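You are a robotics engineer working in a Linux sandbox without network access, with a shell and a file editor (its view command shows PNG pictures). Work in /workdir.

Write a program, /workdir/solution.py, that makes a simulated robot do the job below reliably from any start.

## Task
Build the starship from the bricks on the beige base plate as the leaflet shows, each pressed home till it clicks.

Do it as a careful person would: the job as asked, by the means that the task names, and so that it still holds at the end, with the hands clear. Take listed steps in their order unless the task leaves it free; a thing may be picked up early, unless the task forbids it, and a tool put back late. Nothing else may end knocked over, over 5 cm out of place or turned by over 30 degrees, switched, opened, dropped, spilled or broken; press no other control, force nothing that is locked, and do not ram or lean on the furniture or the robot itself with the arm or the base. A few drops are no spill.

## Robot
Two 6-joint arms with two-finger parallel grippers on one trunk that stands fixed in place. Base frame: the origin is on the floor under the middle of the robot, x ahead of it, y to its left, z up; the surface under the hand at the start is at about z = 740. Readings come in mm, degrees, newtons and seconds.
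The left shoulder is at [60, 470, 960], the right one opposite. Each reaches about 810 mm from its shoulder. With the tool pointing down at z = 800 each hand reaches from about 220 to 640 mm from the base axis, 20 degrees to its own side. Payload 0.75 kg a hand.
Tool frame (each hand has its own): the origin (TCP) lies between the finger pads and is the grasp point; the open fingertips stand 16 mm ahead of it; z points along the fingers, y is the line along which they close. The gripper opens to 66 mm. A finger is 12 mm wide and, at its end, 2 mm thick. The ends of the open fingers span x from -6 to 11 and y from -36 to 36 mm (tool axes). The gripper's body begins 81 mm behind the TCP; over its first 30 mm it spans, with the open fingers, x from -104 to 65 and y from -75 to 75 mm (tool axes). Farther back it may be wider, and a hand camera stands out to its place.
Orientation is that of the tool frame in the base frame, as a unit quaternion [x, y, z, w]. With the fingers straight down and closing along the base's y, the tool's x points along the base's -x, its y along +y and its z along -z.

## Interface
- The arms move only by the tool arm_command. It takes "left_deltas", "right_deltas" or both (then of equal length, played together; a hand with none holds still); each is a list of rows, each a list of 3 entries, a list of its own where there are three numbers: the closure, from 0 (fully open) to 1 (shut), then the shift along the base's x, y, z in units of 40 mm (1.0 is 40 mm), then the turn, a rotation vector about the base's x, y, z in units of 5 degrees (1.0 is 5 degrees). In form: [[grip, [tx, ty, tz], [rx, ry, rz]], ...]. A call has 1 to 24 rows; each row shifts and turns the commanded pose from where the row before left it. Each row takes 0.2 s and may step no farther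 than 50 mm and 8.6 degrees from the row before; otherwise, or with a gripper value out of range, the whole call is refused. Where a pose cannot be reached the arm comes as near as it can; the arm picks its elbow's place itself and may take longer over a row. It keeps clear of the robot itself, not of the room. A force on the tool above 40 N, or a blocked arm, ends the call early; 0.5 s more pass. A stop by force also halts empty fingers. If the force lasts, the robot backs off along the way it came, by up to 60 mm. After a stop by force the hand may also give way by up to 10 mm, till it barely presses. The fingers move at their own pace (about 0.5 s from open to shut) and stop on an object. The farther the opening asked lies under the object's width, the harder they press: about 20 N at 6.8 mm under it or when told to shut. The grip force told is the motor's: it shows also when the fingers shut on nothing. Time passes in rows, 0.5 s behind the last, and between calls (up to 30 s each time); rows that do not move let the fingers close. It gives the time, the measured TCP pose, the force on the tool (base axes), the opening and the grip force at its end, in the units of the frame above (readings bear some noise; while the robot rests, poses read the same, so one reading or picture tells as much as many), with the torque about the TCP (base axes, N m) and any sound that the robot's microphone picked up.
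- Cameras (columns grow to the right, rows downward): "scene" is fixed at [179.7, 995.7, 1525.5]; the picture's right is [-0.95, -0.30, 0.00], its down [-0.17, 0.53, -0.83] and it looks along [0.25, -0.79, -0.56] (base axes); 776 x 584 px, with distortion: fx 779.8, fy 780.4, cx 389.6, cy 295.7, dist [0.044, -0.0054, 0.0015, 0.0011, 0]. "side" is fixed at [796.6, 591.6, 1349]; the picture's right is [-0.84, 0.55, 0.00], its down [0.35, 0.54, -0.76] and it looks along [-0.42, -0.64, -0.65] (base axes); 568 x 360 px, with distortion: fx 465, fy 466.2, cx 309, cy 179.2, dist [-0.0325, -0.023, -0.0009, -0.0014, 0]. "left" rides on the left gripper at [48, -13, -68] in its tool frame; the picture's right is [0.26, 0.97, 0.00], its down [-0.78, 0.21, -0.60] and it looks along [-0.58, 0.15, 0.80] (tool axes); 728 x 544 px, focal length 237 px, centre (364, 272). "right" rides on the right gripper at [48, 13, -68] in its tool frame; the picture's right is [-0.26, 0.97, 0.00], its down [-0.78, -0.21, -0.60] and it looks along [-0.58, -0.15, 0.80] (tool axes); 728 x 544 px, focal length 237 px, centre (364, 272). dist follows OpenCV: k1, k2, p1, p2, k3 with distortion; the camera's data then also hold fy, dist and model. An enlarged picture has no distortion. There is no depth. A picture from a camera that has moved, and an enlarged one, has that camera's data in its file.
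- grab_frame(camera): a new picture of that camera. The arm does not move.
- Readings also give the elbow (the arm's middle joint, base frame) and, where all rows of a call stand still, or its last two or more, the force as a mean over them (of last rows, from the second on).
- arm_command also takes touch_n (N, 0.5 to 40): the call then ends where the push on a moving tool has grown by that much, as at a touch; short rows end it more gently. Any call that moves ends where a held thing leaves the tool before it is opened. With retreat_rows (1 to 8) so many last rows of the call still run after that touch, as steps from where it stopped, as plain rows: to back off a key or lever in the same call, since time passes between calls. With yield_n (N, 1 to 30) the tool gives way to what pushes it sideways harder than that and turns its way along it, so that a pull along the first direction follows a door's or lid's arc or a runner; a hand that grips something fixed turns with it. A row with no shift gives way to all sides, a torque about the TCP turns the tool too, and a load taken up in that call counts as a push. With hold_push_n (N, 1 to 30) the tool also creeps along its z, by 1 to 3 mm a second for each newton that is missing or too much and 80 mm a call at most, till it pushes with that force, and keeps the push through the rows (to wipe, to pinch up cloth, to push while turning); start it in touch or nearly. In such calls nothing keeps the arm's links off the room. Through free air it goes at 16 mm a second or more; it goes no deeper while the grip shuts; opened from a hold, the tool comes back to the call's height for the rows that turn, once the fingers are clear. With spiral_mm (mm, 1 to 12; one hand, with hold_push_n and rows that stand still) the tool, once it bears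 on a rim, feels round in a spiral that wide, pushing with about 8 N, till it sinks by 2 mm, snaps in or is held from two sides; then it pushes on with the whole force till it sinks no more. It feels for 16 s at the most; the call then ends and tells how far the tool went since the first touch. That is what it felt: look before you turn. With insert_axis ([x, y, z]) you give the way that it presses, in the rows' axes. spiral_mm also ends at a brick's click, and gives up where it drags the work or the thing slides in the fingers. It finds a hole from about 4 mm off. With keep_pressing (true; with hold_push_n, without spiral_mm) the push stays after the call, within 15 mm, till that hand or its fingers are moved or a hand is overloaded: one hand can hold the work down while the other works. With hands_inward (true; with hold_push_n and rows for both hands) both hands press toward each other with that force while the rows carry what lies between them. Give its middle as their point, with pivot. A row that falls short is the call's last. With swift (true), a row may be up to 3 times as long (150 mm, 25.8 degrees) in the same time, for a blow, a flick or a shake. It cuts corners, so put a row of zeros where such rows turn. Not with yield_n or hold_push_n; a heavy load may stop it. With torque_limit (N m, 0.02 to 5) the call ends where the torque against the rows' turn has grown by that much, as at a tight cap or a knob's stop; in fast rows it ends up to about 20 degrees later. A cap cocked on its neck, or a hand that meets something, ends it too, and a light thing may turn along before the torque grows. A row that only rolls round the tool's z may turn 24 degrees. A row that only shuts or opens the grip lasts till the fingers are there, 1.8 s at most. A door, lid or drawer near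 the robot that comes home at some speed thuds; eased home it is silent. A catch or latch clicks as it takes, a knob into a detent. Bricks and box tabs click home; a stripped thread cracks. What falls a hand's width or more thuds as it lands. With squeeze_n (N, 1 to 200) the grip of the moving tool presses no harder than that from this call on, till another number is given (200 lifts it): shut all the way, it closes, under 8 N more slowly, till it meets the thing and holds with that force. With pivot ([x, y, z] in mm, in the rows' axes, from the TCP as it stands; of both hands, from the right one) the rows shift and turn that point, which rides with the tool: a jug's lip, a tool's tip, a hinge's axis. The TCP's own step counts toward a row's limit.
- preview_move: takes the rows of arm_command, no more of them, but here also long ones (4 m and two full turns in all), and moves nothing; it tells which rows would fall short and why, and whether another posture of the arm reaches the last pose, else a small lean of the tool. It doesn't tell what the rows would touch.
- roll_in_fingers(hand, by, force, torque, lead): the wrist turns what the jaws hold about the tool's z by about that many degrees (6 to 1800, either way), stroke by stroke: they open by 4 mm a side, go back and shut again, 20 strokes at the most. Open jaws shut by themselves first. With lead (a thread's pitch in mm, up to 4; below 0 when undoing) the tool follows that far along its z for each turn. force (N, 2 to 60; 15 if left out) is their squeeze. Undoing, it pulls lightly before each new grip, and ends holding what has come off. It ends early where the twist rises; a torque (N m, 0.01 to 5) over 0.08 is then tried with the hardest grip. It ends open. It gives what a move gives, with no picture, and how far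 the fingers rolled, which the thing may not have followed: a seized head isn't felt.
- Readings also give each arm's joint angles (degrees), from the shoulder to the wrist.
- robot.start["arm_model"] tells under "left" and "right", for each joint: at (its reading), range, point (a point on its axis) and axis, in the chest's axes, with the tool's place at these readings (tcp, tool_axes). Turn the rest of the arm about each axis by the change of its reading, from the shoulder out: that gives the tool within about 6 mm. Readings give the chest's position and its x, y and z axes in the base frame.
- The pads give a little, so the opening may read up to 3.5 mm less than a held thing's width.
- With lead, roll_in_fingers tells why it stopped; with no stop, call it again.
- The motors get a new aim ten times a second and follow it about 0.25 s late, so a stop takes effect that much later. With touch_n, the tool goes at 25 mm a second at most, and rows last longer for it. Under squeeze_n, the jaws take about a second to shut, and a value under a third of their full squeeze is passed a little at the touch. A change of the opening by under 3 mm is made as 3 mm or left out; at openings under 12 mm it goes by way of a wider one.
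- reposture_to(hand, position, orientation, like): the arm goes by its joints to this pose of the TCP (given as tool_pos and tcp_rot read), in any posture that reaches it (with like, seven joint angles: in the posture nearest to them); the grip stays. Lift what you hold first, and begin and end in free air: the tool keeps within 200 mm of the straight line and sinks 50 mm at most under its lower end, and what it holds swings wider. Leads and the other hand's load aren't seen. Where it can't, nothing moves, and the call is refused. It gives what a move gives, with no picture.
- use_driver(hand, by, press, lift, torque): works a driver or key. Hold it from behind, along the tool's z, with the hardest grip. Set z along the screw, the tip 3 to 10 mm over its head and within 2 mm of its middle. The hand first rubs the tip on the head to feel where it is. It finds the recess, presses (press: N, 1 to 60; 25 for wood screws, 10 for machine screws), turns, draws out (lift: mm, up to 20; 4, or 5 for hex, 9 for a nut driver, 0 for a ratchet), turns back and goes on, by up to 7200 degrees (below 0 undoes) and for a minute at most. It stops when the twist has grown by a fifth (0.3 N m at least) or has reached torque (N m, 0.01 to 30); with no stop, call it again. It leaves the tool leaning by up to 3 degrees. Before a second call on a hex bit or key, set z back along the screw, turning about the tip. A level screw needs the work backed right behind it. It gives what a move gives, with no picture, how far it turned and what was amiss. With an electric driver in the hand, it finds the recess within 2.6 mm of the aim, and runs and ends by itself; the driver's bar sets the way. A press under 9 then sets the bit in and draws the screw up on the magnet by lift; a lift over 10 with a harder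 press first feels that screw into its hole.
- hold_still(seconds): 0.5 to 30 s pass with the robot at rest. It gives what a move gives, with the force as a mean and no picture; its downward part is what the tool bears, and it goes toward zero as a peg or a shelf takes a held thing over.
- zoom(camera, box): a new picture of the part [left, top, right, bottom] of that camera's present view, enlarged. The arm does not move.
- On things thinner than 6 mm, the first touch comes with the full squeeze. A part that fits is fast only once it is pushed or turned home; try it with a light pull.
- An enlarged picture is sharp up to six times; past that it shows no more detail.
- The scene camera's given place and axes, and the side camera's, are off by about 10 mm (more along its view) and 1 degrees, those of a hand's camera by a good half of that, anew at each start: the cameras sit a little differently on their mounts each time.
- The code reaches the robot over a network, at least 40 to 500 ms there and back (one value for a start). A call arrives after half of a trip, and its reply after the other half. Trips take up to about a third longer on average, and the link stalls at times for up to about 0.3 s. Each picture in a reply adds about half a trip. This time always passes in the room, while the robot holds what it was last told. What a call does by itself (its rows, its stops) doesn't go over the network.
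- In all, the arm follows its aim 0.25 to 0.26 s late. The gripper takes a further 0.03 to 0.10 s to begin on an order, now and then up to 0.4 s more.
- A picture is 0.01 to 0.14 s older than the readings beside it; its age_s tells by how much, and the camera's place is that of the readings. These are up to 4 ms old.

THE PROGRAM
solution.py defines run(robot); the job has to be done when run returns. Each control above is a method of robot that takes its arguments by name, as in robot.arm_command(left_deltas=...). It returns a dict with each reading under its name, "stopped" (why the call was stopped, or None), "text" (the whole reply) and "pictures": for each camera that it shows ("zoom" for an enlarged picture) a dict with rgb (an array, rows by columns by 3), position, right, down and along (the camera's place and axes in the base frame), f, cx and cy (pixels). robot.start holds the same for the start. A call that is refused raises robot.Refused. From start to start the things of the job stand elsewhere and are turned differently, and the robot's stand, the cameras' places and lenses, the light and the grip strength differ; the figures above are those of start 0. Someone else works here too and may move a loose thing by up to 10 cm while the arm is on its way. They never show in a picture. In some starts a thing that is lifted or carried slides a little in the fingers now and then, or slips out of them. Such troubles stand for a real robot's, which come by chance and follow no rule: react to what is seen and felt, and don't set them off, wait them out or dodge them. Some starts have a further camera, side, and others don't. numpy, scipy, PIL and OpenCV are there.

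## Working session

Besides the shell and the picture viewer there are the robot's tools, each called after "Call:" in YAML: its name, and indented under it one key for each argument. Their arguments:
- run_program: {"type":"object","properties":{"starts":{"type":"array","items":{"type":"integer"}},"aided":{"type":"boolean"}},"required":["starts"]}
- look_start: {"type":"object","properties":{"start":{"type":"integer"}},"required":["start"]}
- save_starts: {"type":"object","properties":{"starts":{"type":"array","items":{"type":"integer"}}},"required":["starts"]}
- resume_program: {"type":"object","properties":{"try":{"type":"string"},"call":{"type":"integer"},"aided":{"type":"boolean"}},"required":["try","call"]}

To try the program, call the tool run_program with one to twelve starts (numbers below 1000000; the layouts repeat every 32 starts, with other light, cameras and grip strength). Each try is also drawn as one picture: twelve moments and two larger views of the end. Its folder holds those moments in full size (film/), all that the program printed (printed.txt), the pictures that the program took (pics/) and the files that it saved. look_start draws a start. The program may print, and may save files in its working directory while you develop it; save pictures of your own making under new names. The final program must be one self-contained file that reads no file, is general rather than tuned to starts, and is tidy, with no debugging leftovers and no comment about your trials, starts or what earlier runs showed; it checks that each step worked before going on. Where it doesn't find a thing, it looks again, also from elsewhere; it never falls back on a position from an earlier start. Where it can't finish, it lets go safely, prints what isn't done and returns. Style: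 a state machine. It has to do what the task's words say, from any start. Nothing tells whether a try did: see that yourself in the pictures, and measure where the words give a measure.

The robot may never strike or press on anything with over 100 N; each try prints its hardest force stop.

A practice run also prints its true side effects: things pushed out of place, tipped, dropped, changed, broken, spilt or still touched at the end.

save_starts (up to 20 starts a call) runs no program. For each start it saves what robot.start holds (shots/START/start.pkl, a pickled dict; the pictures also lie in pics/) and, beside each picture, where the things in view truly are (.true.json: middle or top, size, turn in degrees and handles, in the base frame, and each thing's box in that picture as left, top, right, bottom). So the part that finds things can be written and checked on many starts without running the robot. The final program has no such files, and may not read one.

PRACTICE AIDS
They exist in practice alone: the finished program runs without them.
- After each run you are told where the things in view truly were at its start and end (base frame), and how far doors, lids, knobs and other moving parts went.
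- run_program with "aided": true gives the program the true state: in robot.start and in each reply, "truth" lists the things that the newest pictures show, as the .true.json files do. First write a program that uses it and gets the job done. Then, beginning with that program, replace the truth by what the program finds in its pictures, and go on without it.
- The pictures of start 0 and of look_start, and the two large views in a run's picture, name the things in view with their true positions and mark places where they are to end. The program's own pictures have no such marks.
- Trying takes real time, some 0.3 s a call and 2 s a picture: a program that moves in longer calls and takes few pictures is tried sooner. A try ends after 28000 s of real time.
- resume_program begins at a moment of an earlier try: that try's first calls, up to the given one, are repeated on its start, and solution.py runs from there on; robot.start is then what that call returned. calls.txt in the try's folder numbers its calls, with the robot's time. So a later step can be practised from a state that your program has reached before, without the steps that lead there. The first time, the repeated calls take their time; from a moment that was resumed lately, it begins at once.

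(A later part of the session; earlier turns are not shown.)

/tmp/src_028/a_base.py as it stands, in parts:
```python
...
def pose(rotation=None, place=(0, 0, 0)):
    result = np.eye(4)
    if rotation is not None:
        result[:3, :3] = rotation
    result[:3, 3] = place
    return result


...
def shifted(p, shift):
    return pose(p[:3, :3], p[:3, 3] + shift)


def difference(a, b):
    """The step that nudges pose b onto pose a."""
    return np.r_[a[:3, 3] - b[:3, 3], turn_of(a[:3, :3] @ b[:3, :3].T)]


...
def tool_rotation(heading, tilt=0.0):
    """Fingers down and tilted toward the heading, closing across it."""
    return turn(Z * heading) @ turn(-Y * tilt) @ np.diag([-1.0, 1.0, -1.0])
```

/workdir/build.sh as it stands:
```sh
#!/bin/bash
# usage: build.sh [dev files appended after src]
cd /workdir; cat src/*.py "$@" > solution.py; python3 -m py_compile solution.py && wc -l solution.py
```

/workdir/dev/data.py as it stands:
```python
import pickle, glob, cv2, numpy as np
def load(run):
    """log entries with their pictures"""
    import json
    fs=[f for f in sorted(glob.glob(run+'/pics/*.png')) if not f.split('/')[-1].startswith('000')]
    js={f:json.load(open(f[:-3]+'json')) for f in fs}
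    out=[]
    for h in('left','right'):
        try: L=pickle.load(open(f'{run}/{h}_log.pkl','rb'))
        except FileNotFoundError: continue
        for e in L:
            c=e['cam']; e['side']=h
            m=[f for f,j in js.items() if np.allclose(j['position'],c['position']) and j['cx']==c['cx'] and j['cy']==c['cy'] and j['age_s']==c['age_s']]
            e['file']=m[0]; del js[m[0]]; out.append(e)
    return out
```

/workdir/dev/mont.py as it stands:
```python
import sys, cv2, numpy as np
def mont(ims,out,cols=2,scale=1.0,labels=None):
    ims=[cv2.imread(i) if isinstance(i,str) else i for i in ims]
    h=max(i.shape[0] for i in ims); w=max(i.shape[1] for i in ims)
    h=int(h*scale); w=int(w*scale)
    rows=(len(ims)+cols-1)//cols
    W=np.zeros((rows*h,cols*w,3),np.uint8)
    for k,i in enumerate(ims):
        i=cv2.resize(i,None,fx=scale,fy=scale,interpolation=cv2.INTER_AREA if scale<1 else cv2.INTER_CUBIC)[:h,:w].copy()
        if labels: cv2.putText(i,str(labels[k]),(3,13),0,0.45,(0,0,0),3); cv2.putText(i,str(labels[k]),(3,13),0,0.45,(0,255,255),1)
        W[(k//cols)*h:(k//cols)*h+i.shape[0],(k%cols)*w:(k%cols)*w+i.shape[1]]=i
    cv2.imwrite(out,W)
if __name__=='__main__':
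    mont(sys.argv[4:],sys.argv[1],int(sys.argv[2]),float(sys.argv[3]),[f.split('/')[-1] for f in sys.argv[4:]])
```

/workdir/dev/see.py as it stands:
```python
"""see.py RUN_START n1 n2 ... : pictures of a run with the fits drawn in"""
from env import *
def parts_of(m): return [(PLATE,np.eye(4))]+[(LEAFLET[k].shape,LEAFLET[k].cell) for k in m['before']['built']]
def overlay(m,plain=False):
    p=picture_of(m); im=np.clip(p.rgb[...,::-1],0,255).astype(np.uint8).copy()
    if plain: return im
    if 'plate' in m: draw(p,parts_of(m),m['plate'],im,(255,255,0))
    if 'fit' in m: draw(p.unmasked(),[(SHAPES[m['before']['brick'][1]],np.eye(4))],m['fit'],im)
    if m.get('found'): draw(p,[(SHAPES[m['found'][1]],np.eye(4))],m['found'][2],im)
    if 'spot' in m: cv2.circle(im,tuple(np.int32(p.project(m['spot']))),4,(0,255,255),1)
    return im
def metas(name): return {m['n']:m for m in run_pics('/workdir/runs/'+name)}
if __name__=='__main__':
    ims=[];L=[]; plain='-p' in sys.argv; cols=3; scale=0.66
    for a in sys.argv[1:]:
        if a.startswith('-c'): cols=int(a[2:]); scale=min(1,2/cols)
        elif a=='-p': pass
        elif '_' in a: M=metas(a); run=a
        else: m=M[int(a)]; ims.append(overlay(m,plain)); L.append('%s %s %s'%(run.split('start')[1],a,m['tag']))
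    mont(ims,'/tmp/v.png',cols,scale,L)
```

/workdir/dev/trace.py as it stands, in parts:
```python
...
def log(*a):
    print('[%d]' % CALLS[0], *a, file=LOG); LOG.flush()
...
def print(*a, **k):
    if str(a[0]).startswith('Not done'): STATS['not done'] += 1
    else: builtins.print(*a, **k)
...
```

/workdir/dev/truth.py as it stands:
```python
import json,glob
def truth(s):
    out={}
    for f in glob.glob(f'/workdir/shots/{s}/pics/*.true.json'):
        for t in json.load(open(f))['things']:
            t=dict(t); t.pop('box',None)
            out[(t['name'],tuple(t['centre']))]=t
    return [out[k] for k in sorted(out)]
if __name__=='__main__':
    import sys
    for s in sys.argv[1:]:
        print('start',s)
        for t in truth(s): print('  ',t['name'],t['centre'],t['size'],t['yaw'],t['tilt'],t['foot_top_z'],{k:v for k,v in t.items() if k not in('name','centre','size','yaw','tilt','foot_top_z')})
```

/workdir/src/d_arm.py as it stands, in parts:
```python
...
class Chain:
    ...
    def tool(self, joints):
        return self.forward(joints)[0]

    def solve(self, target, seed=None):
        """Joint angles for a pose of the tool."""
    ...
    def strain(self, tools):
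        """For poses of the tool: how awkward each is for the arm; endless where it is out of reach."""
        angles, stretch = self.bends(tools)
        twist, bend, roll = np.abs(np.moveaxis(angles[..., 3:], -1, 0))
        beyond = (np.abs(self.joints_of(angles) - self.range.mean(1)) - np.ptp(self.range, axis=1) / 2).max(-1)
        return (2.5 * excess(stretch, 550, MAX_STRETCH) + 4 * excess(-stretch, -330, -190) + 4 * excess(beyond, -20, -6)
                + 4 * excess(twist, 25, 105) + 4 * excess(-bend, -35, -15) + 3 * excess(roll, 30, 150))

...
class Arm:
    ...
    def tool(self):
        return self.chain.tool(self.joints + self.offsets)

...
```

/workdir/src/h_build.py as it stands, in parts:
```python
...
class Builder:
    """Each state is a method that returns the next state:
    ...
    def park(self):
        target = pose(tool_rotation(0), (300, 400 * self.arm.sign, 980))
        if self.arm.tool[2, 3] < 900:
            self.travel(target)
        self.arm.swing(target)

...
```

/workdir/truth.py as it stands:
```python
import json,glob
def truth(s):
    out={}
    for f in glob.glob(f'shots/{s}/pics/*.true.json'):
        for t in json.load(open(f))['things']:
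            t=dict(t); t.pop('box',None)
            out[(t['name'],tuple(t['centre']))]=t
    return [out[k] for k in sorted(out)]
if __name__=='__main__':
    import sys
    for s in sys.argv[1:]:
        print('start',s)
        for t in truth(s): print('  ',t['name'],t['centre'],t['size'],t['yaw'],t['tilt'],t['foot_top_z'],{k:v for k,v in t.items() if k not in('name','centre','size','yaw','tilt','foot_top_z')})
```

```bash
cd /workdir; python3 dev/summ.py 030_start45 030_start33 030_start41 030_start47 030_start53 030_start43 030_start44 030_start54 030_start58 030_start50 | cut -c1-210
```

```text
== 030_start45 grip ['33.3']
 104 t 210 LAY_OUT  cost 2.1 missing [] ODD
 108 t 220 white 2x3S      No l c8.9  t-16  SET_DOWN ODD
 128 t 258 grey 2x6        No r c29.6 t-35  SET_DOWN ODD
 146 t 290 grey 2x6        No r c19.6 t-29  SET_DOWN ODD
 164 t 324 dk 2x4          No l c61.2 t39  tw45  SET_DOWN ODD
 183 t 357 dk 2x4          No r c38.5 t44   SET_DOWN ODD
 201 t 393 dk 2x4          No r c23.8 t-30  SET_DOWN ODD
 220 t 428 red 2x2S        No l c91.5! t39  tw14  SET_DOWN ODD
 241 t 463 red 2x2S        No l c18.4 t-14  SET_DOWN
 260 t 499 dk 2x4           2 r c1.5  t0   T0 LT0v 15 21 |1.31| TAMP 24*~ |0.27|
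 306 t 560 LOST 
 318 t 589 dk 2x4           2 r c14.0 t20   SET_DOWN
 336 t 620 dk 2x4           2 r c3.4  t10  T9 LT9hhv 15 21 |1.20| TAMP 24*~ |0.47|
 386 t 687 white 2x3S       3 r c7.6  t15  T14 LT14hv 15 21 |3.23| TAMP* 24 |2.86|
 432 t 744 FINISH 
== 030_start33 grip ['33.2']
 101 t 201 LAY_OUT  cost 3.4 missing [] ODD
 107 t 224 white 2x2S      No l c14.6 t15   MISSED ODD
 119 t 245 white 2x2S      No l c19.7 t-25  MISSED ODD
 137 t 273 white 2x2S      No l c29.9 t30   MISSED
 155 t 303 dk 2x4           2 l c4.5  t4    MISSED
 173 t 331 dk 2x4           2 l c4.4  t10   MISSED
 185 t 353 dk 2x4           2 l c4.8  t9    MISSED
 197 t 378 dk 2x4           2 l c4.9  t9    MISSED
 208 t 395 dk 2x4           2 l c12.1 t-10  MISSED
 220 t 417 dk 2x4           2 l c12.1 t10   MISSED
 232 t 438 dk 2x4           2 l c12.0 t-9   MISSED
 242 t 457 dk 2x4           2 l c11.9 t-10 T-9 LT-9hv 15 |0.87| TAMP 24*~ |-0.03|
 294 t 534 dk 2x4           2 r c19.4 t30  T29 LT28hv 15 21 |1.07| TAMP 24*~ |0.88|
 345 t 601 white 2x3S       3 l c17.9 t0   ! MISSED
 356 t 622 white 2x3S       3 l c34.2 t-24 tw14  SET_DOWN
 378 t 661 white 2x3S       3 l c15.9 t24   SET_DOWN
 400 t 696 white 2x3S       3 l c12.8 t25   MISSED
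 417 t 720 white 2x3S       3 l c20.7 t25   SET_DOWN
 438 t 749 white 2x3S       3 l c20.7 t24   MISSED
 450 t 769 white 2x3S       3 l c22.6 t-19 T-31 LT-32hhhhh LT-37hhhhh LT-40hhhhh LT-38hhhhh LT-40hhhhh L REGRIP SET_DOWN
 586 t 953 white 2x3S       3 r c15.5 t30  T30 L
== 030_start41 grip ['28.8']
 108 t 207 LAY_OUT  cost 0.1 missing [] ODD ODD ODD
 120 t 243 red 2x2S        No r c37.2 t0    SET_DOWN ODD
 141 t 271 red 2x2S        No r c31.3 t5    SET_DOWN ODD
 158 t 293 red 2x2S        No r c35.3 t4    SET_DOWN ODD
 174 t 314 red 2x2S        No r c39.3 t5    SET_DOWN ODD
 193 t 338 red 2x2S        No r c43.4 t4    SET_DOWN
 211 t 364 dk 2x4           2 r c0.1  t0   T0 LT0hv 15 21 |1.70| TAMP 24*~ |0.40|
 260 t 421 dk 2x4           2 r c0.7  t0   T0 LT0hhv 15 21 |1.53| TAMP 24*~ |0.64|
 310 t 479 white 2x3S       3 r c1.0  t0   T0 LT0hhhv 15 21 |1.77| TAMP* 24 |2.01|
 358 t 531 FINISH 
== 030_start47 grip ['26.9']
 119 t 262 SEARCH 
 153 t 331 LAY_OUT  cost 1.9 missing [] ODD
 155 t 337 white 2x4       No r c9.5  t0    SET_DOWN ODD
 176 t 378 grey 2x6        No l c8.2  t-9   SET_DOWN ODD
 199 t 421 white 2x4       No r c31.0 t-35  MISSED ODD
 217 t 451 LOST  ODD
 225 t 466 white 2x4       No r c32.0 t-35  MISSED ODD
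 247 t 515 LOST  ODD ODD
 259 t 540 dk 2x4          No r c32.0 t-35  MISSED
 276 t 574 LOST  ODD
 283 t 593 LOST  ODD
 292 t 618 white 2x4       No r c32.0 t-35  MISSED
 313 t 678 LOST  ODD!
 335 t 742 dk 2x4          No r c31.2 t-34  MISSED ODD
 353 t 768 dk 2x4          No r c37.7 t45   MISSED ODD
 376 t 839 dk 2x4          No l c43.0 t0    SET_DOWN ODD!
 397 t 877 dk 2x4          No r c47.2 t-34 !(nohold) MISSED
 418 t 927 dk 2x4           2 r c3.7  t5    MISSED
 435 t 958 LOST 
 447 t 989 LOST 
 458 t1018 dk 2x4           2 r c22.6 t30  tw14  MISSED
 468 t1041 dk 2x4           2 r c25.7 t30  tw14  MISSED
 486 t1074 dk 2x4           2 r c27.5 t29   MISSED
 504 t1105 dk 2x4           2 r c30.0 t-29  MISSED
 516 t1128 dk 2x4           2 r c56.4 t0    MISSED
 536 t1165 LOST 
== 030_start53 grip ['24.4']
 104 t 212 LAY_OUT  cost 0.1 missing [] ODD
 106 t 220 black round     No r c29.1 t-30  SET_DOWN ODD
 127 t 255 black round     No r c22.0 t0    SET_DOWN ODD
 149 t 295 blue 2x2S       No l c44.5 t-29  SET_DOWN ODD
 167 t 327 blue 2x2S       No l c18.8 t-30  SET_DOWN
 183 t 355 dk 2x4           2 l c0.1  t0   T0 LT0hv 15 21 |0.54| TAMP 24*~ |-0.83|
 228 t 411 dk 2x4           2 l c0.4  t0   T0 LT0hv 15 21 |0.58| TAMP 24*~ |-0.31|
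 278 t 472 white 2x3S       3 l c0.3  t0   T0 LT0hhv 15 21 |2.88| TAMP* 24 |2.43|
 322 t 525 FINISH 
== 030_start43 grip ['33.2']
 110 t 232 SEARCH 
 142 t 293 LAY_OUT  cost 0.5 missing [] ODD
 144 t 300 white 2x4       No r c8.6  t3    SET_DOWN ODD
 160 t 326 white 2x3S      No r c15.1 t5    SET_DOWN
 177 t 355 dk 2x4           2 r c0.2  t0   T0 LT0hv 15 |0.99| TAMP* 24 |-0.14|
 218 t 407 dk 2x4           2 r c2.1  t4   T4 LT4hv 15 21 |0.51| TAMP 24~* 33 |-1.02|
 264 t 465 white 2x3S       3 r c3.3  t10  T11 LT11hhhhv 15* 21 |2.49|
 305 t 515 FINISH 
== 030_start44 grip ['33.3']
 100 t 210 LAY_OUT  cost 1.3 missing [] ODD
 102 t 215 dk 2x4          No r c11.1 t-12  SET_DOWN ODD
 119 t 243 red 2x2S        No r c27.5 t0    SET_DOWN ODD
 136 t 271 red 2x2S        No r c30.6 t0    SET_DOWN ODD
 152 t 297 red 2x2S        No r c34.6 t0    SET_DOWN ODD
 169 t 322 red 2x2S        No r c38.6 t0    SET_DOWN ODD
 185 t 347 red 2x2S        No r c42.6 t0    SET_DOWN ODD
 202 t 375 dk 2x4           2 r c0.6  t0   T0 LT0hv 15 |0.53| TAMP 24*~ |-0.17|
 245 t 436 dk 2x4           2 r c1.8  t5   T4 LT5hhv 15 21 |0.57| TAMP* 24 |-0.09|
 293 t 502 white 2x3S       3 r c5.5  t10  T10 LT10hv 15* 21 |2.20|
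 325 t 547 FINISH 
== 030_start54 grip ['33.2']
  91 t 177 LAY_OUT  cost 3.0 missing [] ODD
  95 t 191 white 2x4       No r c18.2 t-19  MISSED ODD
 113 t 218 white 2x4       No r c22.8 t25   MISSED ODD
 130 t 243 white 2x4       No r c31.3 t0    SET_DOWN ODD
 152 t 281 white 2x4       No r c28.9 t-34  SET_DOWN
 169 t 311 dk 2x4           2 r c2.0  t4   T4 LT4hv 15 21 |1.03| TAMP 24~ 33*~ |0.44|
 223 t 382 dk 2x4           2 r c7.5  t-10 T-9 LT-9 LT-4 LT0 LT1 LT2 L REGRIP SET_DOWN
 280 t 460 dk 2x4           2 r c5.3  t14   SET_DOWN
 301 t 491 dk 2x4           2 r c5.3  t14  T14 LT14h LT7 LT7 LT7 LT7 L REGRIP SET_DOWN
 360 t 571 dk 2x4           2 r c8.3  t14  T17 LT17hv 15 |1.56| TAMP 24~* 33 |0.68|
 411 t 640 white 2x3S       3 r c10.9 t20   SET_DOWN
 433 t 675 white 2x3S       3 r c7.8  t19   MISSED
 450 t 700 white 2x3S       3 r c13.7 t0    MISSED
 467 t 726 white 2x3S       3 r c15.4 t19  T16 LT16 LT15hv L PRY 8T12 LT13 LT9 L REGRIP SET_DOWN
 539 t 836 LOST 
 555 t 877 LOST 
 586 t 956 LOST 
== 030_start58 grip ['33.3']
 105 t 193 LAY_OUT  cost 1.3 missing [] ODD
 109 t 203 grey 2x6        No r c8.3  t8    SET_DOWN ODD
 126 t 230 white 2x4       No r c8.3  t7    SET_DOWN ODD
 144 t 258 white 2x3S      No l c9.4  t-12  SET_DOWN ODD
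 161 t 283 white 2x2S      No l c60.1 t25  tw45  SET_DOWN ODD
 178 t 310 white 2x2S      No l c30.6 t0    SET_DOWN ODD
 195 t 334 white 2x2S      No l c34.6 t0    SET_DOWN ODD
 211 t 357 white 2x2S      No l c38.6 t0    SET_DOWN ODD
 227 t 380 white 2x2S      No l c42.6 t0    SET_DOWN
 250 t 414 dk 2x4           2 r c7.3  t0    SET_DOWN
 270 t 448 dk 2x4           2 l c4.4  t15  T14 LT14hhv 15 21 |1.72| TAMP 24~ 33*~ |0.57|
 322 t 508 dk 2x4           2 l c22.8 t44  tw14  SET_DOWN
 339 t 535 dk 2x4           2 l c0.3  t0   T0 LT0hv 15 21 |1.61| TAMP 24*~ |0.59|
 389 t 595 white 2x3S       3 r c10.3 t0    SET_DOWN
 408 t 627 white 2x3S       3 l c4.7  t15  T14 LT14 LT14hhhhh LT13hhv 15 21 |1.95| TAMP* 24 |1.73|
 482 t 705 FINISH 
== 030_start50 grip ['20.0']
  99 t 180 LAY_OUT  cost 5.7 missing [] ODD
 101 t 188 white 2x4       No l c15.9 t25   SET_DOWN
 121 t 226 dk 2x4           2 r c13.2 t30  T30 LT30hhv 15 21 DRAG |0.53| TAMP 24*~ |-0.40|
 173 t 291 dk 2x4           2 r c10.5 t20  T20 LT20hv 15 |1.39| TAMP 24*~ |0.21|
 217 t 349 white 2x3S       3 r c16.7 t25  T24 LT24hv 15 21 |1.90| TAMP 24~ 33!~ |1.91| TAMP* 33 |1.34|
 273 t 416 FINISH 
```

```bash
cd /workdir; grep -v "text \| id .*down" runs/030_start33/log.txt | sed -n 1,75p | cut -c1-200; cd dev; python3 see.py -c4 030_start33 $(python3 -c "
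from see import *
M=metas('030_start33'); print(*[n for n,m in M.items() if 100<n<200 and m['tag'] in('grasp','inspect')][:12])")
```

```text
[0] started 19:22:08
[0] CALIBRATE_CAMERAS t=0 
[5]    camera True [-7.6  2.4  9.3 -0.2  0.1 -0.5]
[8]    camera True [-0.4  0.  -1.7 -0.2  0.1  0.4]
[8] CALIBRATE_ARMS t=8 
[21]      travel miss [-3.  -2.  -6.1 -0.3  1.2 -0.1] joints [ 17. -20. 124.   7.  76.  13.]
[34] SURVEY t=67 [-0.2  0.4 -0.5  0.2  0.8 -1.2] [ 2.6  0.7 -0.6 -7.1 -1.7  3.6]
[59] IDENTIFY t=111 
[60]      travel miss [-2.8 -0.9 -5.3 -0.5  0.5  0.1] joints [ 31.   1. 118.   8.  50.  -6.]
[67]    id 67 [ 605. -254.  754.] none 1.2s
[75]    id 75 [431. 225. 754.] none 1.0s
[84]    id 84 [345. 377. 754.] none 1.4s
[85]      travel miss [-3.5  0.4 -4.9  0.2  0.9  0.2] joints [  2. -16. 136.   1.  46.  -2.]
[88]    id 88 [605. 376. 754.] none 1.4s
[98]      travel miss [-3.3 -0.9 -5.  -0.2  1.3 -0.3] joints [ 14. -20. 125.   7.  75.  12.]
[101] LAY_OUT t=201 
[101]    home [0. 0. 0. 0. 0. 0.] cost 3.4 missing []
[101] ODD [('white 2x2 slope', array([-1., -0., -0.]), 0)]
[101] INSPECT t=201 white 2x2 slope for None at [328.  57. 748.]: left cost 16.6 tilt -34 heading 161 twist 0 opening 24
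[103]      travel miss [ -2.8   1.7 -20.6   1.3  -0.   -1.2] joints [ 68.  29. 108. -58.  30. -80.]
[104] INSPECT t=211 white 2x2 slope for None at [323.  58. 748.]: left cost 15.6 tilt 15 heading -19 twist 0 opening 24
[106]      travel miss [ -2.2   0.7 -15.2  -0.2  -0.3  -1.4] joints [ 62.  32.  95. -15.  43.  54.]
[107] GRASP t=224 white 2x2 slope for None at [325.  57. 748.]: left cost 14.6 tilt 15 heading -18 twist 0 opening 24 corr [-1.   0.1  2.1]
[113] MISSED t=232 
[116] ODD [('white 2x2 slope', array([-1.,  0.,  0.]), 1)]
[116] INSPECT t=236 white 2x2 slope for None at [324.  57. 748.]: left cost 19.6 tilt -25 heading 161 twist 0 opening 24
[118]      travel miss [ 1.8 -6.2 -0.4 -0.7 -0.4 -0.3] joints [  65.   31.  104.  -35.   32. -105.]
[119] GRASP t=245 white 2x2 slope for None at [324.  58. 748.]: left cost 19.7 tilt -25 heading 161 twist 0 opening 24 corr [-0.1 -0.1 -1.2]
[130]    settle False 5 [  1.2  -4.9 -22.   -0.1  -1.7  -0.4]
[131] MISSED t=259 
[134] ODD [('white 2x2 slope', array([-1., -0., -0.]), 2)]
[134] INSPECT t=263 white 2x2 slope for None at [324.  57. 748.]: left cost 30.0 tilt 34 heading -18 twist 0 opening 24
[136]      travel miss [  5.   -4.4 -17.8  -0.2  -4.1  -1.1] joints [ 67.  28. 107. -47.  31.  89.]
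[137] GRASP t=273 white 2x2 slope for None at [323.  57. 748.]: left cost 29.9 tilt 30 heading -17 twist 0 opening 24 corr [-0.  0.  0.]
[148]    settle False 5 [ 16.9 -10.2   4.   -4.5  -7.5   8.2]
[149] MISSED t=290 
[152] CHOOSE t=293 built 0, loose 19 drift [0. 0. 0.]
[152] INSPECT t=293 dark grey 2x4 for 2 at [294. 145. 745.]: left cost 4.2 tilt 10 heading -132 twist 0 opening 24
[154]      travel miss [  3.5 -19.3  -0.5  -7.4  -1.1  -3.2] joints [ 50.  26. 109.   8.  49. -83.]
[155] GRASP t=303 dark grey 2x4 for 2 at [294. 147. 745.]: left cost 4.5 tilt 4 heading -132 twist 0 opening 24 corr [-0.2 -0.6 -1.1]
[166]    settle False 5 [  4.8 -23.7  -1.4  -6.8   1.1 -10.8]
[167] MISSED t=319 
[170] CHOOSE t=322 built 0, loose 19 drift [0. 0. 0.]
[170] INSPECT t=322 dark grey 2x4 for 2 at [423. 150. 754.]: left cost 4.3 tilt 9 heading 43 twist 0 opening 24
[172]      travel miss [  4.1 -14.6  11.3  -2.5  -1.8  -3.2] joints [ 45.  39.  86. -12.  59.  99.]
[173] GRASP t=331 dark grey 2x4 for 2 at [422. 150. 754.]: left cost 4.4 tilt 10 heading 43 twist 0 opening 24 corr [-0.1 -0.2  0.4]
[179] MISSED t=339 
[182] CHOOSE t=342 built 0, loose 19 drift [0. 0. 0.]
[182] INSPECT t=342 dark grey 2x4 for 2 at [428. 144. 754.]: left cost 4.5 tilt 10 heading -136 twist 0 opening 24
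[184]      travel miss [  4.4 -11.4   8.7  -5.8  -1.2  -3.8] joints [ 39.  41.  80.   7.  64. -96.]
[185] GRASP t=353 dark grey 2x4 for 2 at [428. 144. 754.]: left cost 4.8 tilt 9 heading -136 twist 0 opening 24 corr [-0.1 -0.2 -0.5]
[191] MISSED t=361 
[194] CHOOSE t=364 built 0, loose 19 drift [0. 0. 0.]
[194] INSPECT t=364 dark grey 2x4 for 2 at [300. 142. 745.]: left cost 4.8 tilt 10 heading 45 twist 0 opening 24
[196]      travel miss [  1.3 -10.8  -7.9  -0.7  -0.9  -2.5] joints [ 58.  26. 106. -12.  51. 115.]
[197] GRASP t=378 dark grey 2x4 for 2 at [300. 141. 745.]: left cost 4.9 tilt 9 heading 45 twist 0 opening 24 corr [ 0.2  0.3 -1. ]
[203] MISSED t=386 
[206] CHOOSE t=389 built 0, loose 19 drift [0. 0. 0.]
[206] INSPECT t=389 dark grey 2x4 for 2 at [302. 139. 745.]: left cost 12.0 tilt -10 heading 45 twist 0 opening 24
[207]      travel miss [  1.5 -14.2   3.3  -3.4  -1.   -2.9] joints [ 48.  27. 108.  11.  47.  90.]
[208] GRASP t=395 dark grey 2x4 for 2 at [303. 140. 745.]: left cost 12.1 tilt -10 heading 45 twist 0 opening 24 corr [ 0.1  0.3 -1.7]
[214] MISSED t=403 
[217] CHOOSE t=406 built 0, loose 19 drift [0. 0. 0.]
[217] INSPECT t=406 dark grey 2x4 for 2 at [307. 134. 745.]: left cost 11.9 tilt 10 heading -130 twist 0 opening 24
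[219]      travel miss [ -0.3 -13.1   4.7  -5.4   0.2  -2.8] joints [ 50.  29. 105.   8.  48. -82.]
[220] GRASP t=417 dark grey 2x4 for 2 at [307. 134. 745.]: left cost 12.1 tilt 10 heading -129 twist 0 opening 24 corr [-0.3 -0.6 -1.2]
[226] MISSED t=425 
[229] CHOOSE t=428 built 0, loose 19 drift [0. 0. 0.]
[229] INSPECT t=428 dark grey 2x4 for 2 at [430. 145. 754.]: left cost 11.8 tilt -9 heading 48 twist 0 opening 24
[231]      travel miss [ 4.8 -9.4 18.  -2.5 -2.  -3.5] joints [37. 41. 82. 10. 60. 84.]
[232] GRASP t=438 dark grey 2x4 for 2 at [430. 146. 754.]: left cost 12.0 tilt -9 heading 47 twist 0 opening 24 corr [ 0.1  0.4 -1.7]
[236] MISSED t=443 
[239] CHOOSE t=447 built 0, loose 19 drift [0. 0. 0.]
[239] INSPECT t=447 dark grey 2x4 for 2 at [430. 145. 754.]: left cost 11.8 tilt -10 heading -131 twist 0 opening 24
[241]      travel miss [ 1.8 -1.9  7.9 -2.1  0.2 -1.5] joints [ 47.  41.  81. -13.  60. -76.]
```

View /tmp/v.png

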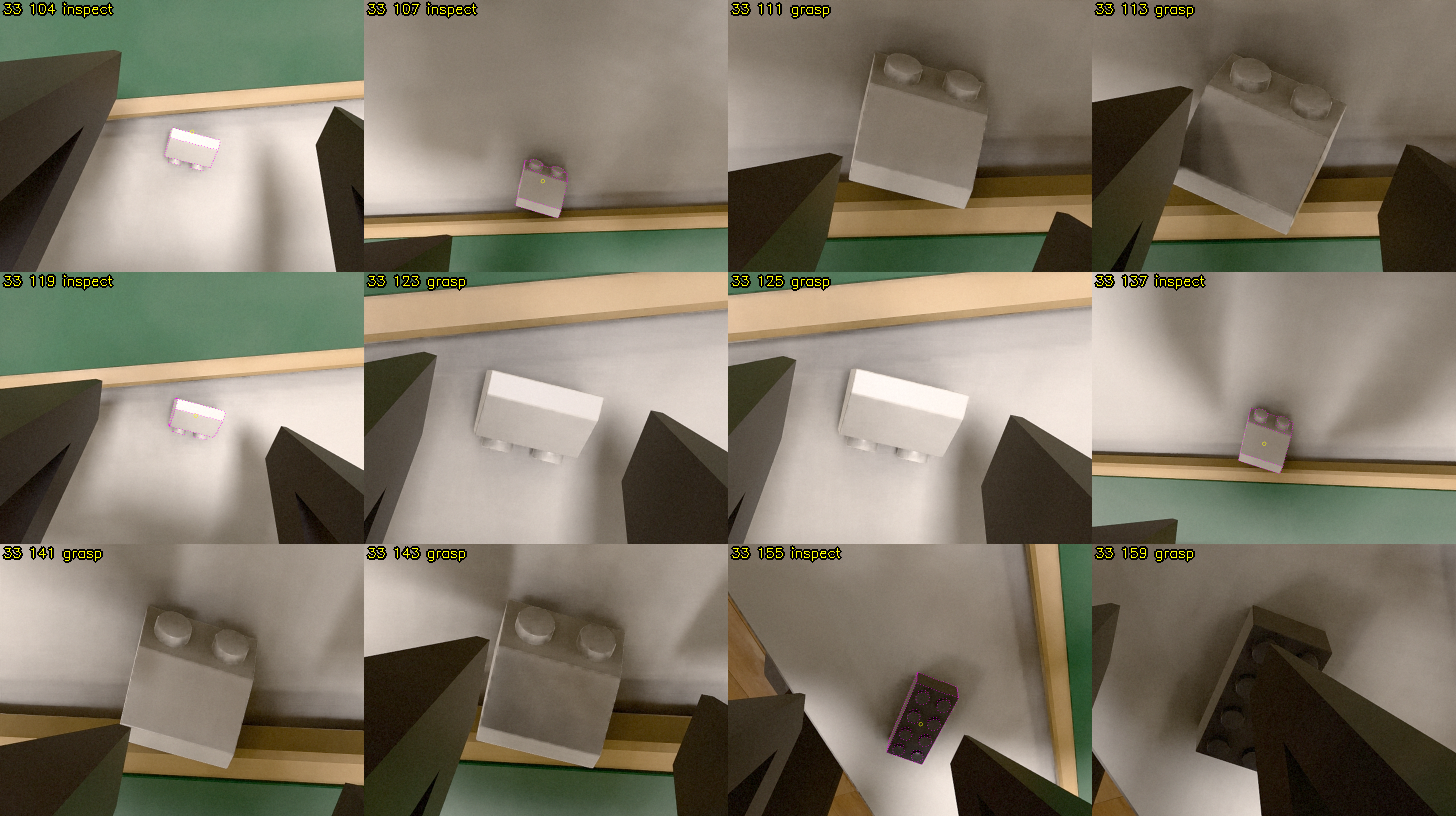

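```bash
cd /workdir; grep "text " runs/030_start33/log.txt | tail -n +22 | cut -c1-260 | head -20; sed -n 100,108p runs/030_start33/calls.txt | cut -c1-200; cd dev; python3 - <<'E'
import pickle,numpy as np
np.set_printoptions(precision=1,suppress=True,linewidth=200)
M=pickle.load(open('/workdir/runs/030_start33/moves.pkl','rb'))
for m in M:
    if 96<m['n']<140: print(m['n'],m['side'],m['tag'],len(m['path']),'start',m['start'],'goal',m['path'][-1],'aim-end',m['aim']-m['end'],m['ok'])
m=[m for m in M if m['n']==103][0]; print(m['path'])
E
```

```text
[4]      text left joints allow a turn about the tool's z of: [190.0, -160.0]
[5]      text 2.39 times; it has an f, cx and cy of its own
[7]      text right joints allow a turn about the tool's z of: [150.0, -190.0]
[103]      text left hand out of reach, approached as far as the arm can: row 6 (row 6: the arm would meet the robot's body; short by 21.0 mm and 1.0 degrees)
[122]      text left hand out of reach, approached as far as the arm can: row 2 (row 2: the arm would meet the robot's body; short by 5.0 mm and 0.0 degrees)
[124]      text left hand out of reach, approached as far as the arm can: row 3 (row 3: the arm would meet the robot's body; short by 4.0 mm and 0.0 degrees)
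[126]      text left hand out of reach, approached as far as the arm can: row 1 (row 1: the arm would meet the robot's body; short by 8.0 mm and 3.0 degrees)
[285]      text heard: click
[350]      text stops so far: 1, the hardest at 45 N
[350]      text stopped in row 3 (left hand): the force on the tool passed its limit at 45 N (the readings are from after the stop); the commanded pose is now the measured one
100 201.4 s arm_command
101 201.7 s zoom
102 209.3 s arm_command
103 211.2 s arm_command
104 211.4 s zoom
105 219.0 s arm_command
106 224.3 s arm_command
107 224.5 s zoom
108 227.0 s arm_command
98 right identify 13 start [ 36.1  22.4 100.    7.6  46.7  -5.4] goal [ 13.7 -19.  125.2   7.1  75.4  12.6] aim-end [-0.2 -0.6 -0.1  0.2  0.2  0.1] True
100 left identify 11 start [ 16.5 -19.  124.9  -0.3  73.   17.4] goal [ 31.9  15.9 109.8   0.3  41.6  -0.9] aim-end [-0.  -0.4 -0.8  0.  -0.3 -0.1] True
103 left inspect 17 start [ 31.9  15.2 110.1   0.3  42.   -0.7] goal [ 68.3  31.4 108.7 -61.4  29.  -77.7] aim-end [ 0.2  2.4  0.  -3.5 -1.3  2.8] True
106 left inspect 25 start [ 68.   28.7 108.4 -58.   30.1 -80.4] goal [ 61.7  33.4  95.9 -15.6  39.8  53.9] aim-end [ 0.2  1.7  1.4 -1.6 -3.8  0.6] True
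108 left grasp 1 start [ 61.5  32.2  94.5 -14.7  42.9  54. ] goal [ 61.6  33.9  95.4 -15.8  40.   54.8] aim-end [ 0.2  1.7  1.2 -2.2 -3.6  1.1] True
110 left grasp 5 start [ 61.5  33.4  94.6 -15.3  42.5  54.8] goal [ 61.6  35.8  95.6 -16.4  38.1  55.7] aim-end [ 0.4  1.8  1.5 -2.1 -4.1  1. ] True
112 left grasp 4 start [ 61.5  35.4  94.8 -15.7  40.9  55.4] goal [ 61.6  37.5  95.6 -17.1  36.3  56.5] aim-end [-0.   2.3  1.2 -2.  -3.9  0.9] True
115 left missed 5 start [ 61.9  36.8  95.3 -16.6  38.6  56.4] goal [ 61.9  32.1  94.6 -15.   43.8  54.3] aim-end [ 0.2  0.   0.6 -1.5 -3.5  0.4] True
118 left inspect 28 start [ 61.9  32.2  94.2 -14.9  46.1  54.4] goal [  65.4   31.6  103.2  -35.1   31.9 -104.3] aim-end [ 0.2  2.5  0.2 -2.3 -2.2  1.3] True
120 left grasp 1 start [  65.2   31.   104.   -34.5   32.4 -104.8] goal [  65.4   32.1  103.4  -35.9   31.1 -103.6] aim-end [ 0.3  2.5 -0.6 -2.5 -2.5  1.6] True
122 left grasp 3 start [  65.2   32.1  104.   -35.3   31.1 -104.3] goal [  65.4   34.2  103.4  -37.9   29.5 -101.3] aim-end [ 0.4  4.3 -0.9 -4.5 -3.2  3.9] True
124 left grasp 5 start [  65.2   32.3  103.9  -35.4   30.8 -104.2] goal [ 65.4  35.9 103.4 -39.7  28.2 -99.1] aim-end [ 0.5  6.3 -1.1 -6.9 -4.9  6.9] True
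126 left grasp 1 start [  65.3   32.3  103.9  -35.    31.  -104.9] goal [  65.3   35.7  103.9  -38.9   27.3 -102.5] aim-end [ 0.2  6.3 -0.1 -6.2 -5.8  3.7] True
127 left grasp 1 start [  65.3   32.4  103.9  -35.    31.  -104.9] goal [  65.3   35.7  103.9  -38.9   27.3 -102.5] aim-end [ 0.2  6.5 -0.1 -6.3 -5.9  3.7] True
128 left grasp 1 start [  65.3   32.4  103.9  -35.    31.  -104.9] goal [  64.6   35.5  103.9  -36.6   26.6 -104.1] aim-end [ 0.   6.5 -0.1 -5.7 -6.1  2.8] True
129 left grasp 1 start [  64.7   32.3  103.9  -33.3   30.4 -105.5] goal [  64.7   35.6  103.9  -36.6   26.7 -104.3] aim-end [ 0.2  6.7 -0.1 -5.8 -6.1  2.9] True
130 left grasp 1 start [  64.6   32.4  104.   -33.3   30.4 -105.7] goal [  64.6   35.5  104.   -36.6   26.6 -104.5] aim-end [ 0.2  6.8 -0.1 -5.9 -6.3  2.8] True
133 left missed 4 start [  64.6   32.4  104.   -33.9   30.1 -105.3] goal [  64.6   27.3  103.5  -29.3   35.  -110.7] aim-end [ 0.1  3.6  1.9 -3.8 -6.7  1.5] True
136 left inspect 36 start [  64.5   25.8  101.   -27.8   39.7 -110.9] goal [ 68.1  31.3 107.8 -59.7  29.5 100.6] aim-end [  1.2   7.3   1.1 -15.5  -3.8  13.5] True
138 left grasp 2 start [ 67.1  28.  107.3 -46.9  30.8  88.7] goal [ 66.9  32.  104.9 -46.9  30.7  88.9] aim-end [  0.9   6.8   0.6 -12.1  -5.2  10. ] True
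[[ 31.9  15.2 110.1   0.3  42.   -0.7]
 [ 31.9  15.2 110.1   0.3  42.   -0.7]
 [ 34.7  16.2 109.8  -4.4  41.3  -6.7]
 [ 37.5  17.3 109.7  -9.1  40.6 -12.7]
 [ 40.3  18.4 109.5 -13.7  39.7 -18.8]
 [ 43.1  19.6 109.4 -18.3  38.8 -24.8]
 [ 45.9  20.8 109.4 -23.   37.7 -30.8]
 [ 48.7  22.1 109.3 -27.7  36.6 -36.8]
 [ 51.5  23.4 109.2 -32.4  35.5 -42.7]
 [ 54.3  24.8 109.2 -37.2  34.3 -48.6]
 [ 57.1  26.1 109.1 -42.1  33.2 -54.4]
 [ 59.9  27.3 109.  -46.7  32.2 -60.5]
 [ 62.7  27.9 108.9 -50.5  31.7 -67.5]
 [ 65.5  28.4 108.8 -54.2  31.  -74.7]
 [ 68.3  28.9 108.7 -57.6  30.3 -82. ]
 [ 68.3  28.9 108.7 -57.6  30.3 -82. ]
 [ 68.3  31.4 108.7 -61.4  29.  -77.7]]
```

```bash
cd /workdir; grep -c "out of reach" runs/02[4-8]*/log.txt runs/030*/log.txt | grep -v ":0"; grep -h "out of reach" runs/030*/log.txt runs/028*/log.txt| cut -c1-190 | sed 's/ hand out of reach, approached as far as the arm can//' | awk 'NR%3==1' | head -14;  grep -v "text [lrct2]" runs/030_start47/log.txt | awk -F'[][]' '$2>=150 && $2<260' | cut -c1-190
```

```text
runs/030_start33/log.txt:4
runs/030_start47/log.txt:31
runs/030_start54/log.txt:4
[103]      text left: row 6 (row 6: the arm would meet the robot's body; short by 21.0 mm and 1.0 degrees)
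[126]      text left: row 1 (row 1: the arm would meet the robot's body; short by 8.0 mm and 3.0 degrees)
[202]      text right: row 7 (row 7: the arm would meet the robot's body; short by 4.0 mm and 0.0 degrees)
[223]      text right: row 1 (row 1: the arm is stretched; short by 46.0 mm and 6.0 degrees)
[248]      text right: row 2 (row 2: joint 6 at its end (1 is at the shoulder); short by 23.0 mm and 9.0 degrees)
[266]      text right: row 1 (row 1: the arm would meet the robot's body; short by 5.0 mm and 5.0 degrees)
[287]      text right: row 5 (row 5: joint 6 at its end (1 is at the shoulder); short by 1.0 mm and 3.0 degrees)
[296]      text right: row 16 (row 16: joint 6 at its end (1 is at the shoulder); short by 10.0 mm and 8.0 degrees)
[314]      text right: row 1 (row 1: joint 6 at its end (1 is at the shoulder); short by 6.0 mm and 7.0 degrees)
[338]      text right: row 7 (row 7: the arm would meet the robot's body; short by 11.0 mm and 0.0 degrees)
[349]      text right: row 2 (row 2: joint 2 at its end (1 is at the shoulder); short by 17.0 mm and 2.0 degrees)
[428]      text right: row 1 (row 1: joint 5 at its end (1 is at the shoulder); short by 2.0 mm and 5.0 degrees)
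[100]      text right: row 2 (row 2: the arm would meet the robot's body; short by 4.0 mm and 0.0 degrees)
[151]    id 151 [ 501. -249.  754.] dark grey 2x4 0.73 [-0.7  0.5  0.4] down [-0.  0. -1.] 0.9s
[153]    id 153 [307.  -1. 746.] white 2x4 0.93 [-0.7  0.6 -0.9] down [0. 0. 1.] 1.0s
[153] LAY_OUT t=331 
[153]    home [-17. -17.   0.   0.   0.   0.] cost 1.9 missing []
[153] ODD [('grey 2x6', array([-0.3,  0.2, -0.9]), 0), ('white 2x4', array([-0.3,  0. , -0.9]), 0), ('white 2x4', array([0., 0., 1.]), 0)]
[153] INSPECT t=331 white 2x4 for None at [ 334. -296.  752.]: right cost 8.0 tilt -1 heading 43 twist 0 opening 24
[155]    id 155 [ 334. -296.  752.] white 2x4 0.77 [ 1.2 -0.  -1.1] down [-0.3  0.3 -0.9] 1.0s
[155] GRASP t=337 white 2x4 for None at [ 335. -296.  752.]: right cost 9.5 tilt 0 heading 37 twist 0 opening 24 corr [ 0.1  0.  -0.4]
[162]    settle True 1 [ 0.   0.2 -0.5 -0.4 -0.3  0.5]
[165]    hold True 0.89 [ 0.2 -0.  -0.3  1.5  1.3  1.1] y -0.01 w 14.7 26.9
[165] SET_DOWN t=350 
[165]    setting_down 9.4 [393. -87. 770.] tilt -14 heading 105
[170]    id 170 [393. -94. 754.] white 2x4 0.79 [ 0.7 -0.9 -0.5] down [ 0.  0. -1.] 1.1s
[170] ODD [('grey 2x6', array([-0.3,  0.2, -0.9]), 0), ('white 2x4', array([0., 0., 1.]), 0)]
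[170] INSPECT t=360 grey 2x6 for None at [334.  55. 753.]: left cost 8.2 tilt -10 heading -133 twist 0 opening 24
[176]    id 176 [334.  55. 753.] grey 2x6 0.83 [ 1.1  0.7 -1.5] down [-0.2  0.2 -0.9] 1.2s
[176] GRASP t=378 grey 2x6 for None at [335.  56. 752.]: left cost 8.2 tilt -9 heading -133 twist 0 opening 24 corr [ 0.1 -0.5 -1.3]
[185]    settle True 3 [-0.2 -0.6 -0.4  0.2 -1.4 -0. ]
[188]    hold True 0.86 [-1.   0.1  0.2 -1.1  1.1  0.1] y 0.06 w 14.7 27.0
[188] SET_DOWN t=393 
[188]    setting_down 8.7 [454.  52. 771.] tilt 10 heading -45
[194]    id 194 [454.  52. 754.] grey 2x6 0.80 [-1.1  0.7  0.8] down [-0.  0. -1.] 1.0s
[194] ODD [('white 2x4', array([0., 0., 1.]), 0)]
[194] INSPECT t=406 white 2x4 for None at [306.  -1. 746.]: right cost 30.9 tilt -35 heading 178 twist 0 opening 40
[198]      travel miss [-16.7   8.3 -23.7  -0.8   0.4   2.6] joints [ 72.  41.  84. -41.  56. -79.]
[199]    id 199 [306.  -1. 746.] white 2x4 0.89 [-2.  -0.3 -1.3] down [0. 0. 1.] 1.1s
[199] GRASP t=421 white 2x4 for None at [304.  -1. 747.]: right cost 31.0 tilt -35 heading 178 twist 0 opening 40 corr [-0.1  0.2 -1.3]
[210]    settle False 5 [-17.4   9.7 -54.9  -0.4  -0.3   2.7]
[211] MISSED t=438 
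[214]    id 214 [304.  -1. 747.] white 2x4 0.90 [ 0.1  0.1 -0.1] down [-0. -0.  1.] 1.1s
[214] ODD [('white 2x4', array([-0., -0.,  1.]), 1)]
[214] INSPECT t=441 white 2x4 for None at [304.  -1. 746.]: right cost 36.7 tilt 44 heading -1 twist 0 opening 40
[216]      travel miss [-16.1   3.4 -53.   -3.2  -0.3   0.6] joints [ 75.  37.  88. -52.  57. 110.]
[217]    id 217 [304.  -1. 746.] none 1.0s
[217] LOST t=451 
[217] SURVEY t=451 [ 1.4  0.7 -1.1 -4.4  1.2  2.9] [ 1.4  0.3 -0.2 -2.8 -1.1  2.7]
[219]      travel miss [-21.1   2.4 -49.1   1.7  -0.9   4.7] joints [ 57.  38.  32.   3. 113.  -2.]
[220] IDENTIFY t=459 
[221]      travel miss [ -30.7   16.  -222.4   10.1  -10.4  -23.9] joints [ 57.  45.  17.   3. 122.  -1.]
[222]    id 222 [304.  -1. 746.] white 2x4 0.93 [3.8 1.8 0.1] down [0. 0. 1.] 1.0s
[222] ODD [('white 2x4', array([-0., -0.,  1.]), 0)]
[222] INSPECT t=461 white 2x4 for None at [308.   0. 746.]: right cost 30.9 tilt -34 heading 177 twist 0 opening 40
[224]      travel miss [   3.4   51.4 -225.3  -22.4  -13.    96.6] joints [ 61.  39.  40.  -4. 113. -21.]
[225]    id 225 [308.   0. 746.] white 2x4 0.92 [-1.  -0.4 -1.6] down [0. 0. 1.] 1.1s
[225] GRASP t=466 white 2x4 for None at [307.  -0. 747.]: right cost 32.0 tilt -35 heading 178 twist 0 opening 40 corr [ 0.1  0.3 -1.6]
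[240]    settle False 5 [  26.4   41.3 -110.7  -11.5   -2.2   72.5]
[241] MISSED t=502 
[244]    id 244 [307.  -0. 747.] white 2x4 0.91 [ 0.3  1.1 -2. ] down [ 0. -0.  1.] 0.9s
[244] ODD [('white 2x4', array([-0.,  0.,  1.]), 1)]
[244] INSPECT t=506 white 2x4 for None at [307.   0. 746.]: right cost 36.6 tilt 45 heading -1 twist 0 opening 40
[246]      travel miss [  13.1   20.3 -117.1  -38.2   12.    12.9] joints [ 81.  26. 106. -78.  57. 168.]
[247]    id 247 [307.   0. 746.] none 0.9s
[247] LOST t=515 
[247] SURVEY t=515 [ 1.4  0.7 -1.1 -4.4  1.2  2.9] [ 1.4  0.3 -0.2 -2.8 -1.1  2.7]
[249]      travel miss [ 35.  -34.4  59.2 -45.   -9.8  69.1] joints [ 64.   9. 111.   4.  17.  72.]
[250] IDENTIFY t=520 
[251]      travel miss [  43.3  -30.8 -105.3  -54.3   -8.4   51.1] joints [ 72.   9. 117. -79.  15. 174.]
[252]    id 252 [307.   0. 746.] white 2x4 0.94 [-3.3 -2.  -1. ] down [0. 0. 1.] 0.9s
[252] ODD [('white 2x4', array([0., 0., 1.]), 0)]
[252] INSPECT t=522 white 2x4 for None at [303.  -2. 747.]: right cost 30.9 tilt -35 heading 178 twist 0 opening 40
[255]      travel miss [ 34.5  40.9 -55.3 -32.4   3.9  79.7] joints [ 74.  38.  78. -25.  76.  -6.]
[256]    id 256 [303.  -2. 747.] dark grey 2x4 0.94 [ 2.7  2.  -1.3] down [0. 0. 1.] 1.0s
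[256] ODD [('dark grey 2x4', array([0., 0., 1.]), 0)]
[256] INSPECT t=532 dark grey 2x4 for None at [305.  -0. 746.]: right cost 30.9 tilt -35 heading 178 twist 0 opening 40
[258]      travel miss [ 33.5  45.6 -49.6 -31.4   4.   79.2] joints [ 74.  39.  78. -25.  76.  -7.]
[259]    id 259 [305.  -0. 746.] dark grey 2x4 0.93 [ 0.6  0.5 -1.2] down [0. 0. 1.] 1.0s
[259] GRASP t=540 dark grey 2x4 for None at [305.  -0. 746.]: right cost 32.0 tilt -35 heading 178 twist 0 opening 40 corr [ 0.6  0.5 -1.2]
```

```bash
cd /workdir; cat > dev/exp17.py <<'E'

def run(robot):
    b = Builder(robot); B[0] = b; rng = np.random.default_rng(1); out = []
    for b.arm in b.arms: b.park()
    t0 = time.time()
    while len(out) < 520 and time.time() - t0 < 420:
        arm = b.arms[int(len(out) % 8 == 7)]; c = arm.chain
        T = pose(tool_rotation(rng.uniform(-180, 180), rng.uniform(0, 50)), (430, arm.sign * rng.uniform(-180, 420), rng.choice([760, 760, 790, 850, 930])))
        T = shifted(T, -X * (T[:3, :3] @ c.wrist)[0] * 0.7)
        if not np.isfinite(c.strain(T)): continue
        last = c.solve(T); tools = [c.tool(j) for j in np.linspace(arm.aim, last, 12)]
        steps = [difference(q, p) for p, q in zip(tools, tools[1:])] + [np.r_[-330, 0, 0, 0, 0, 0]]
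        rows = [[0.0, (s[:3] / 40).tolist(), (s[3:] / 5).tolist()] for s in steps]
        r = robot.preview_move(**{arm.side + '_deltas': rows})
        if not out: log(list(r), r['text'])
        out.append((arm.side, T, r['text']))
    pickle.dump(out, open('prev.pkl', 'wb')); print(len(out))
E
./build.sh dev/snap.py dev/trace.py dev/exp17.py
```

```text
2566 solution.py
```

Call:
run_program:
  starts: [33]
  aided: true

```text
start 33: the program ran to its end; ended at 110 s after 522 calls; force stops 0; side effects: none; picture: runs/031_start33/film.png
truly, at the start (base frame, mm): beige base plate middle [451.0, 19.0, 751.0], turned 87.0 degrees; dark grey two-by-four brick middle [294.0, 147.0, 746.0], turned 47.0 degrees; dark grey two-by-four brick middle [422.0, 151.0, 755.0], turned 43.0 degrees; white two-by-three sloped brick middle [599.0, 13.0, 755.0], turned 11.0 degrees; white two-by-four brick middle [374.0, -249.0, 755.0], turned -133.0 degrees; white two-by-four brick middle [347.0, -203.0, 755.0], turned 155.0 degrees; red two-by-two sloped brick middle [429.0, 224.0, 755.0], turned -92.0 degrees; red two-by-two sloped brick middle [540.0, 113.0, 755.0], turned 15.0 degrees; grey two-by-six brick middle [419.0, -173.0, 755.0], turned 82.0 degrees; grey two-by-six brick middle [483.0, 220.0, 755.0], turned 87.0 degrees; black two-by-two brick middle [427.0, 271.0, 755.0], turned -90.0 degrees; white two-by-three brick middle [435.0, -302.0, 746.0], turned -25.0 degrees; white two-by-two sloped brick middle [325.0, 59.0, 748.0], turned 141.0 degrees; black round brick middle [555.0, -119.0, 755.0], turned -3.0 degrees; black round brick middle [459.0, 287.0, 755.0], turned -159.0 degrees; red two-by-four brick middle [551.0, 154.0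, 755.0], turned 15.0 degrees
truly, at the end (base frame, mm): beige base plate middle [451.0, 19.0, 751.0], turned 87.0 degrees; dark grey two-by-four brick middle [294.0, 147.0, 746.0], turned 47.0 degrees; dark grey two-by-four brick middle [422.0, 151.0, 755.0], turned 43.0 degrees; white two-by-three sloped brick middle [599.0, 13.0, 755.0], turned 11.0 degrees; white two-by-four brick middle [374.0, -249.0, 755.0], turned -133.0 degrees; white two-by-four brick middle [347.0, -203.0, 755.0], turned 155.0 degrees; red two-by-two sloped brick middle [429.0, 224.0, 755.0], turned -92.0 degrees; red two-by-two sloped brick middle [540.0, 113.0, 755.0], turned 15.0 degrees; grey two-by-six brick middle [419.0, -173.0, 755.0], turned 82.0 degrees; grey two-by-six brick middle [483.0, 220.0, 755.0], turned 87.0 degrees; black two-by-two brick middle [427.0, 271.0, 755.0], turned -90.0 degrees; white two-by-three brick middle [435.0, -302.0, 746.0], turned -25.0 degrees; white two-by-two sloped brick middle [325.0, 59.0, 748.0], turned 141.0 degrees; black round brick middle [555.0, -119.0, 755.0], turned -3.0 degrees; black round brick middle [459.0, 287.0, 755.0], turned -159.0 degrees; red two-by-four brick middle [551.0, 154.0, 755.0], turned 15.0 degrees
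520
```

```bash
cd /workdir/dev; tail -3 ../runs/031_start33/log.txt | cut -c1-600; cat > body1.py <<'E'
from env import *
import re
out=pickle.load(open('/workdir/runs/031_start33/prev.pkl','rb'))
print(Counter(re.sub(r'[\d.]+','#',' '.join(t.split('\n')[1:]))[:230] for s,T,t in out).most_common(8))
print(out[0][2]); print(out[1][2])
E
python3 body1.py
```

```text
[0]      text chest position: [-0.0, -0.1, 960.2]
[0]      text chest axes: [[1.0, 0.0, 0.0], [0.0, 1.0, 0.0], [0.0, 0.0, 1.0]]
[2] ['stopped', 'text', 'every row is in reach', 'truth', 'pictures'] every row is in reach
[('', 520)]
every row is in reach
left hand would fall short: row 12 (row 12: the arm would meet the robot's body; short by 55.0 mm and 0.0 degrees; no clear posture reaches the last pose from here)
```

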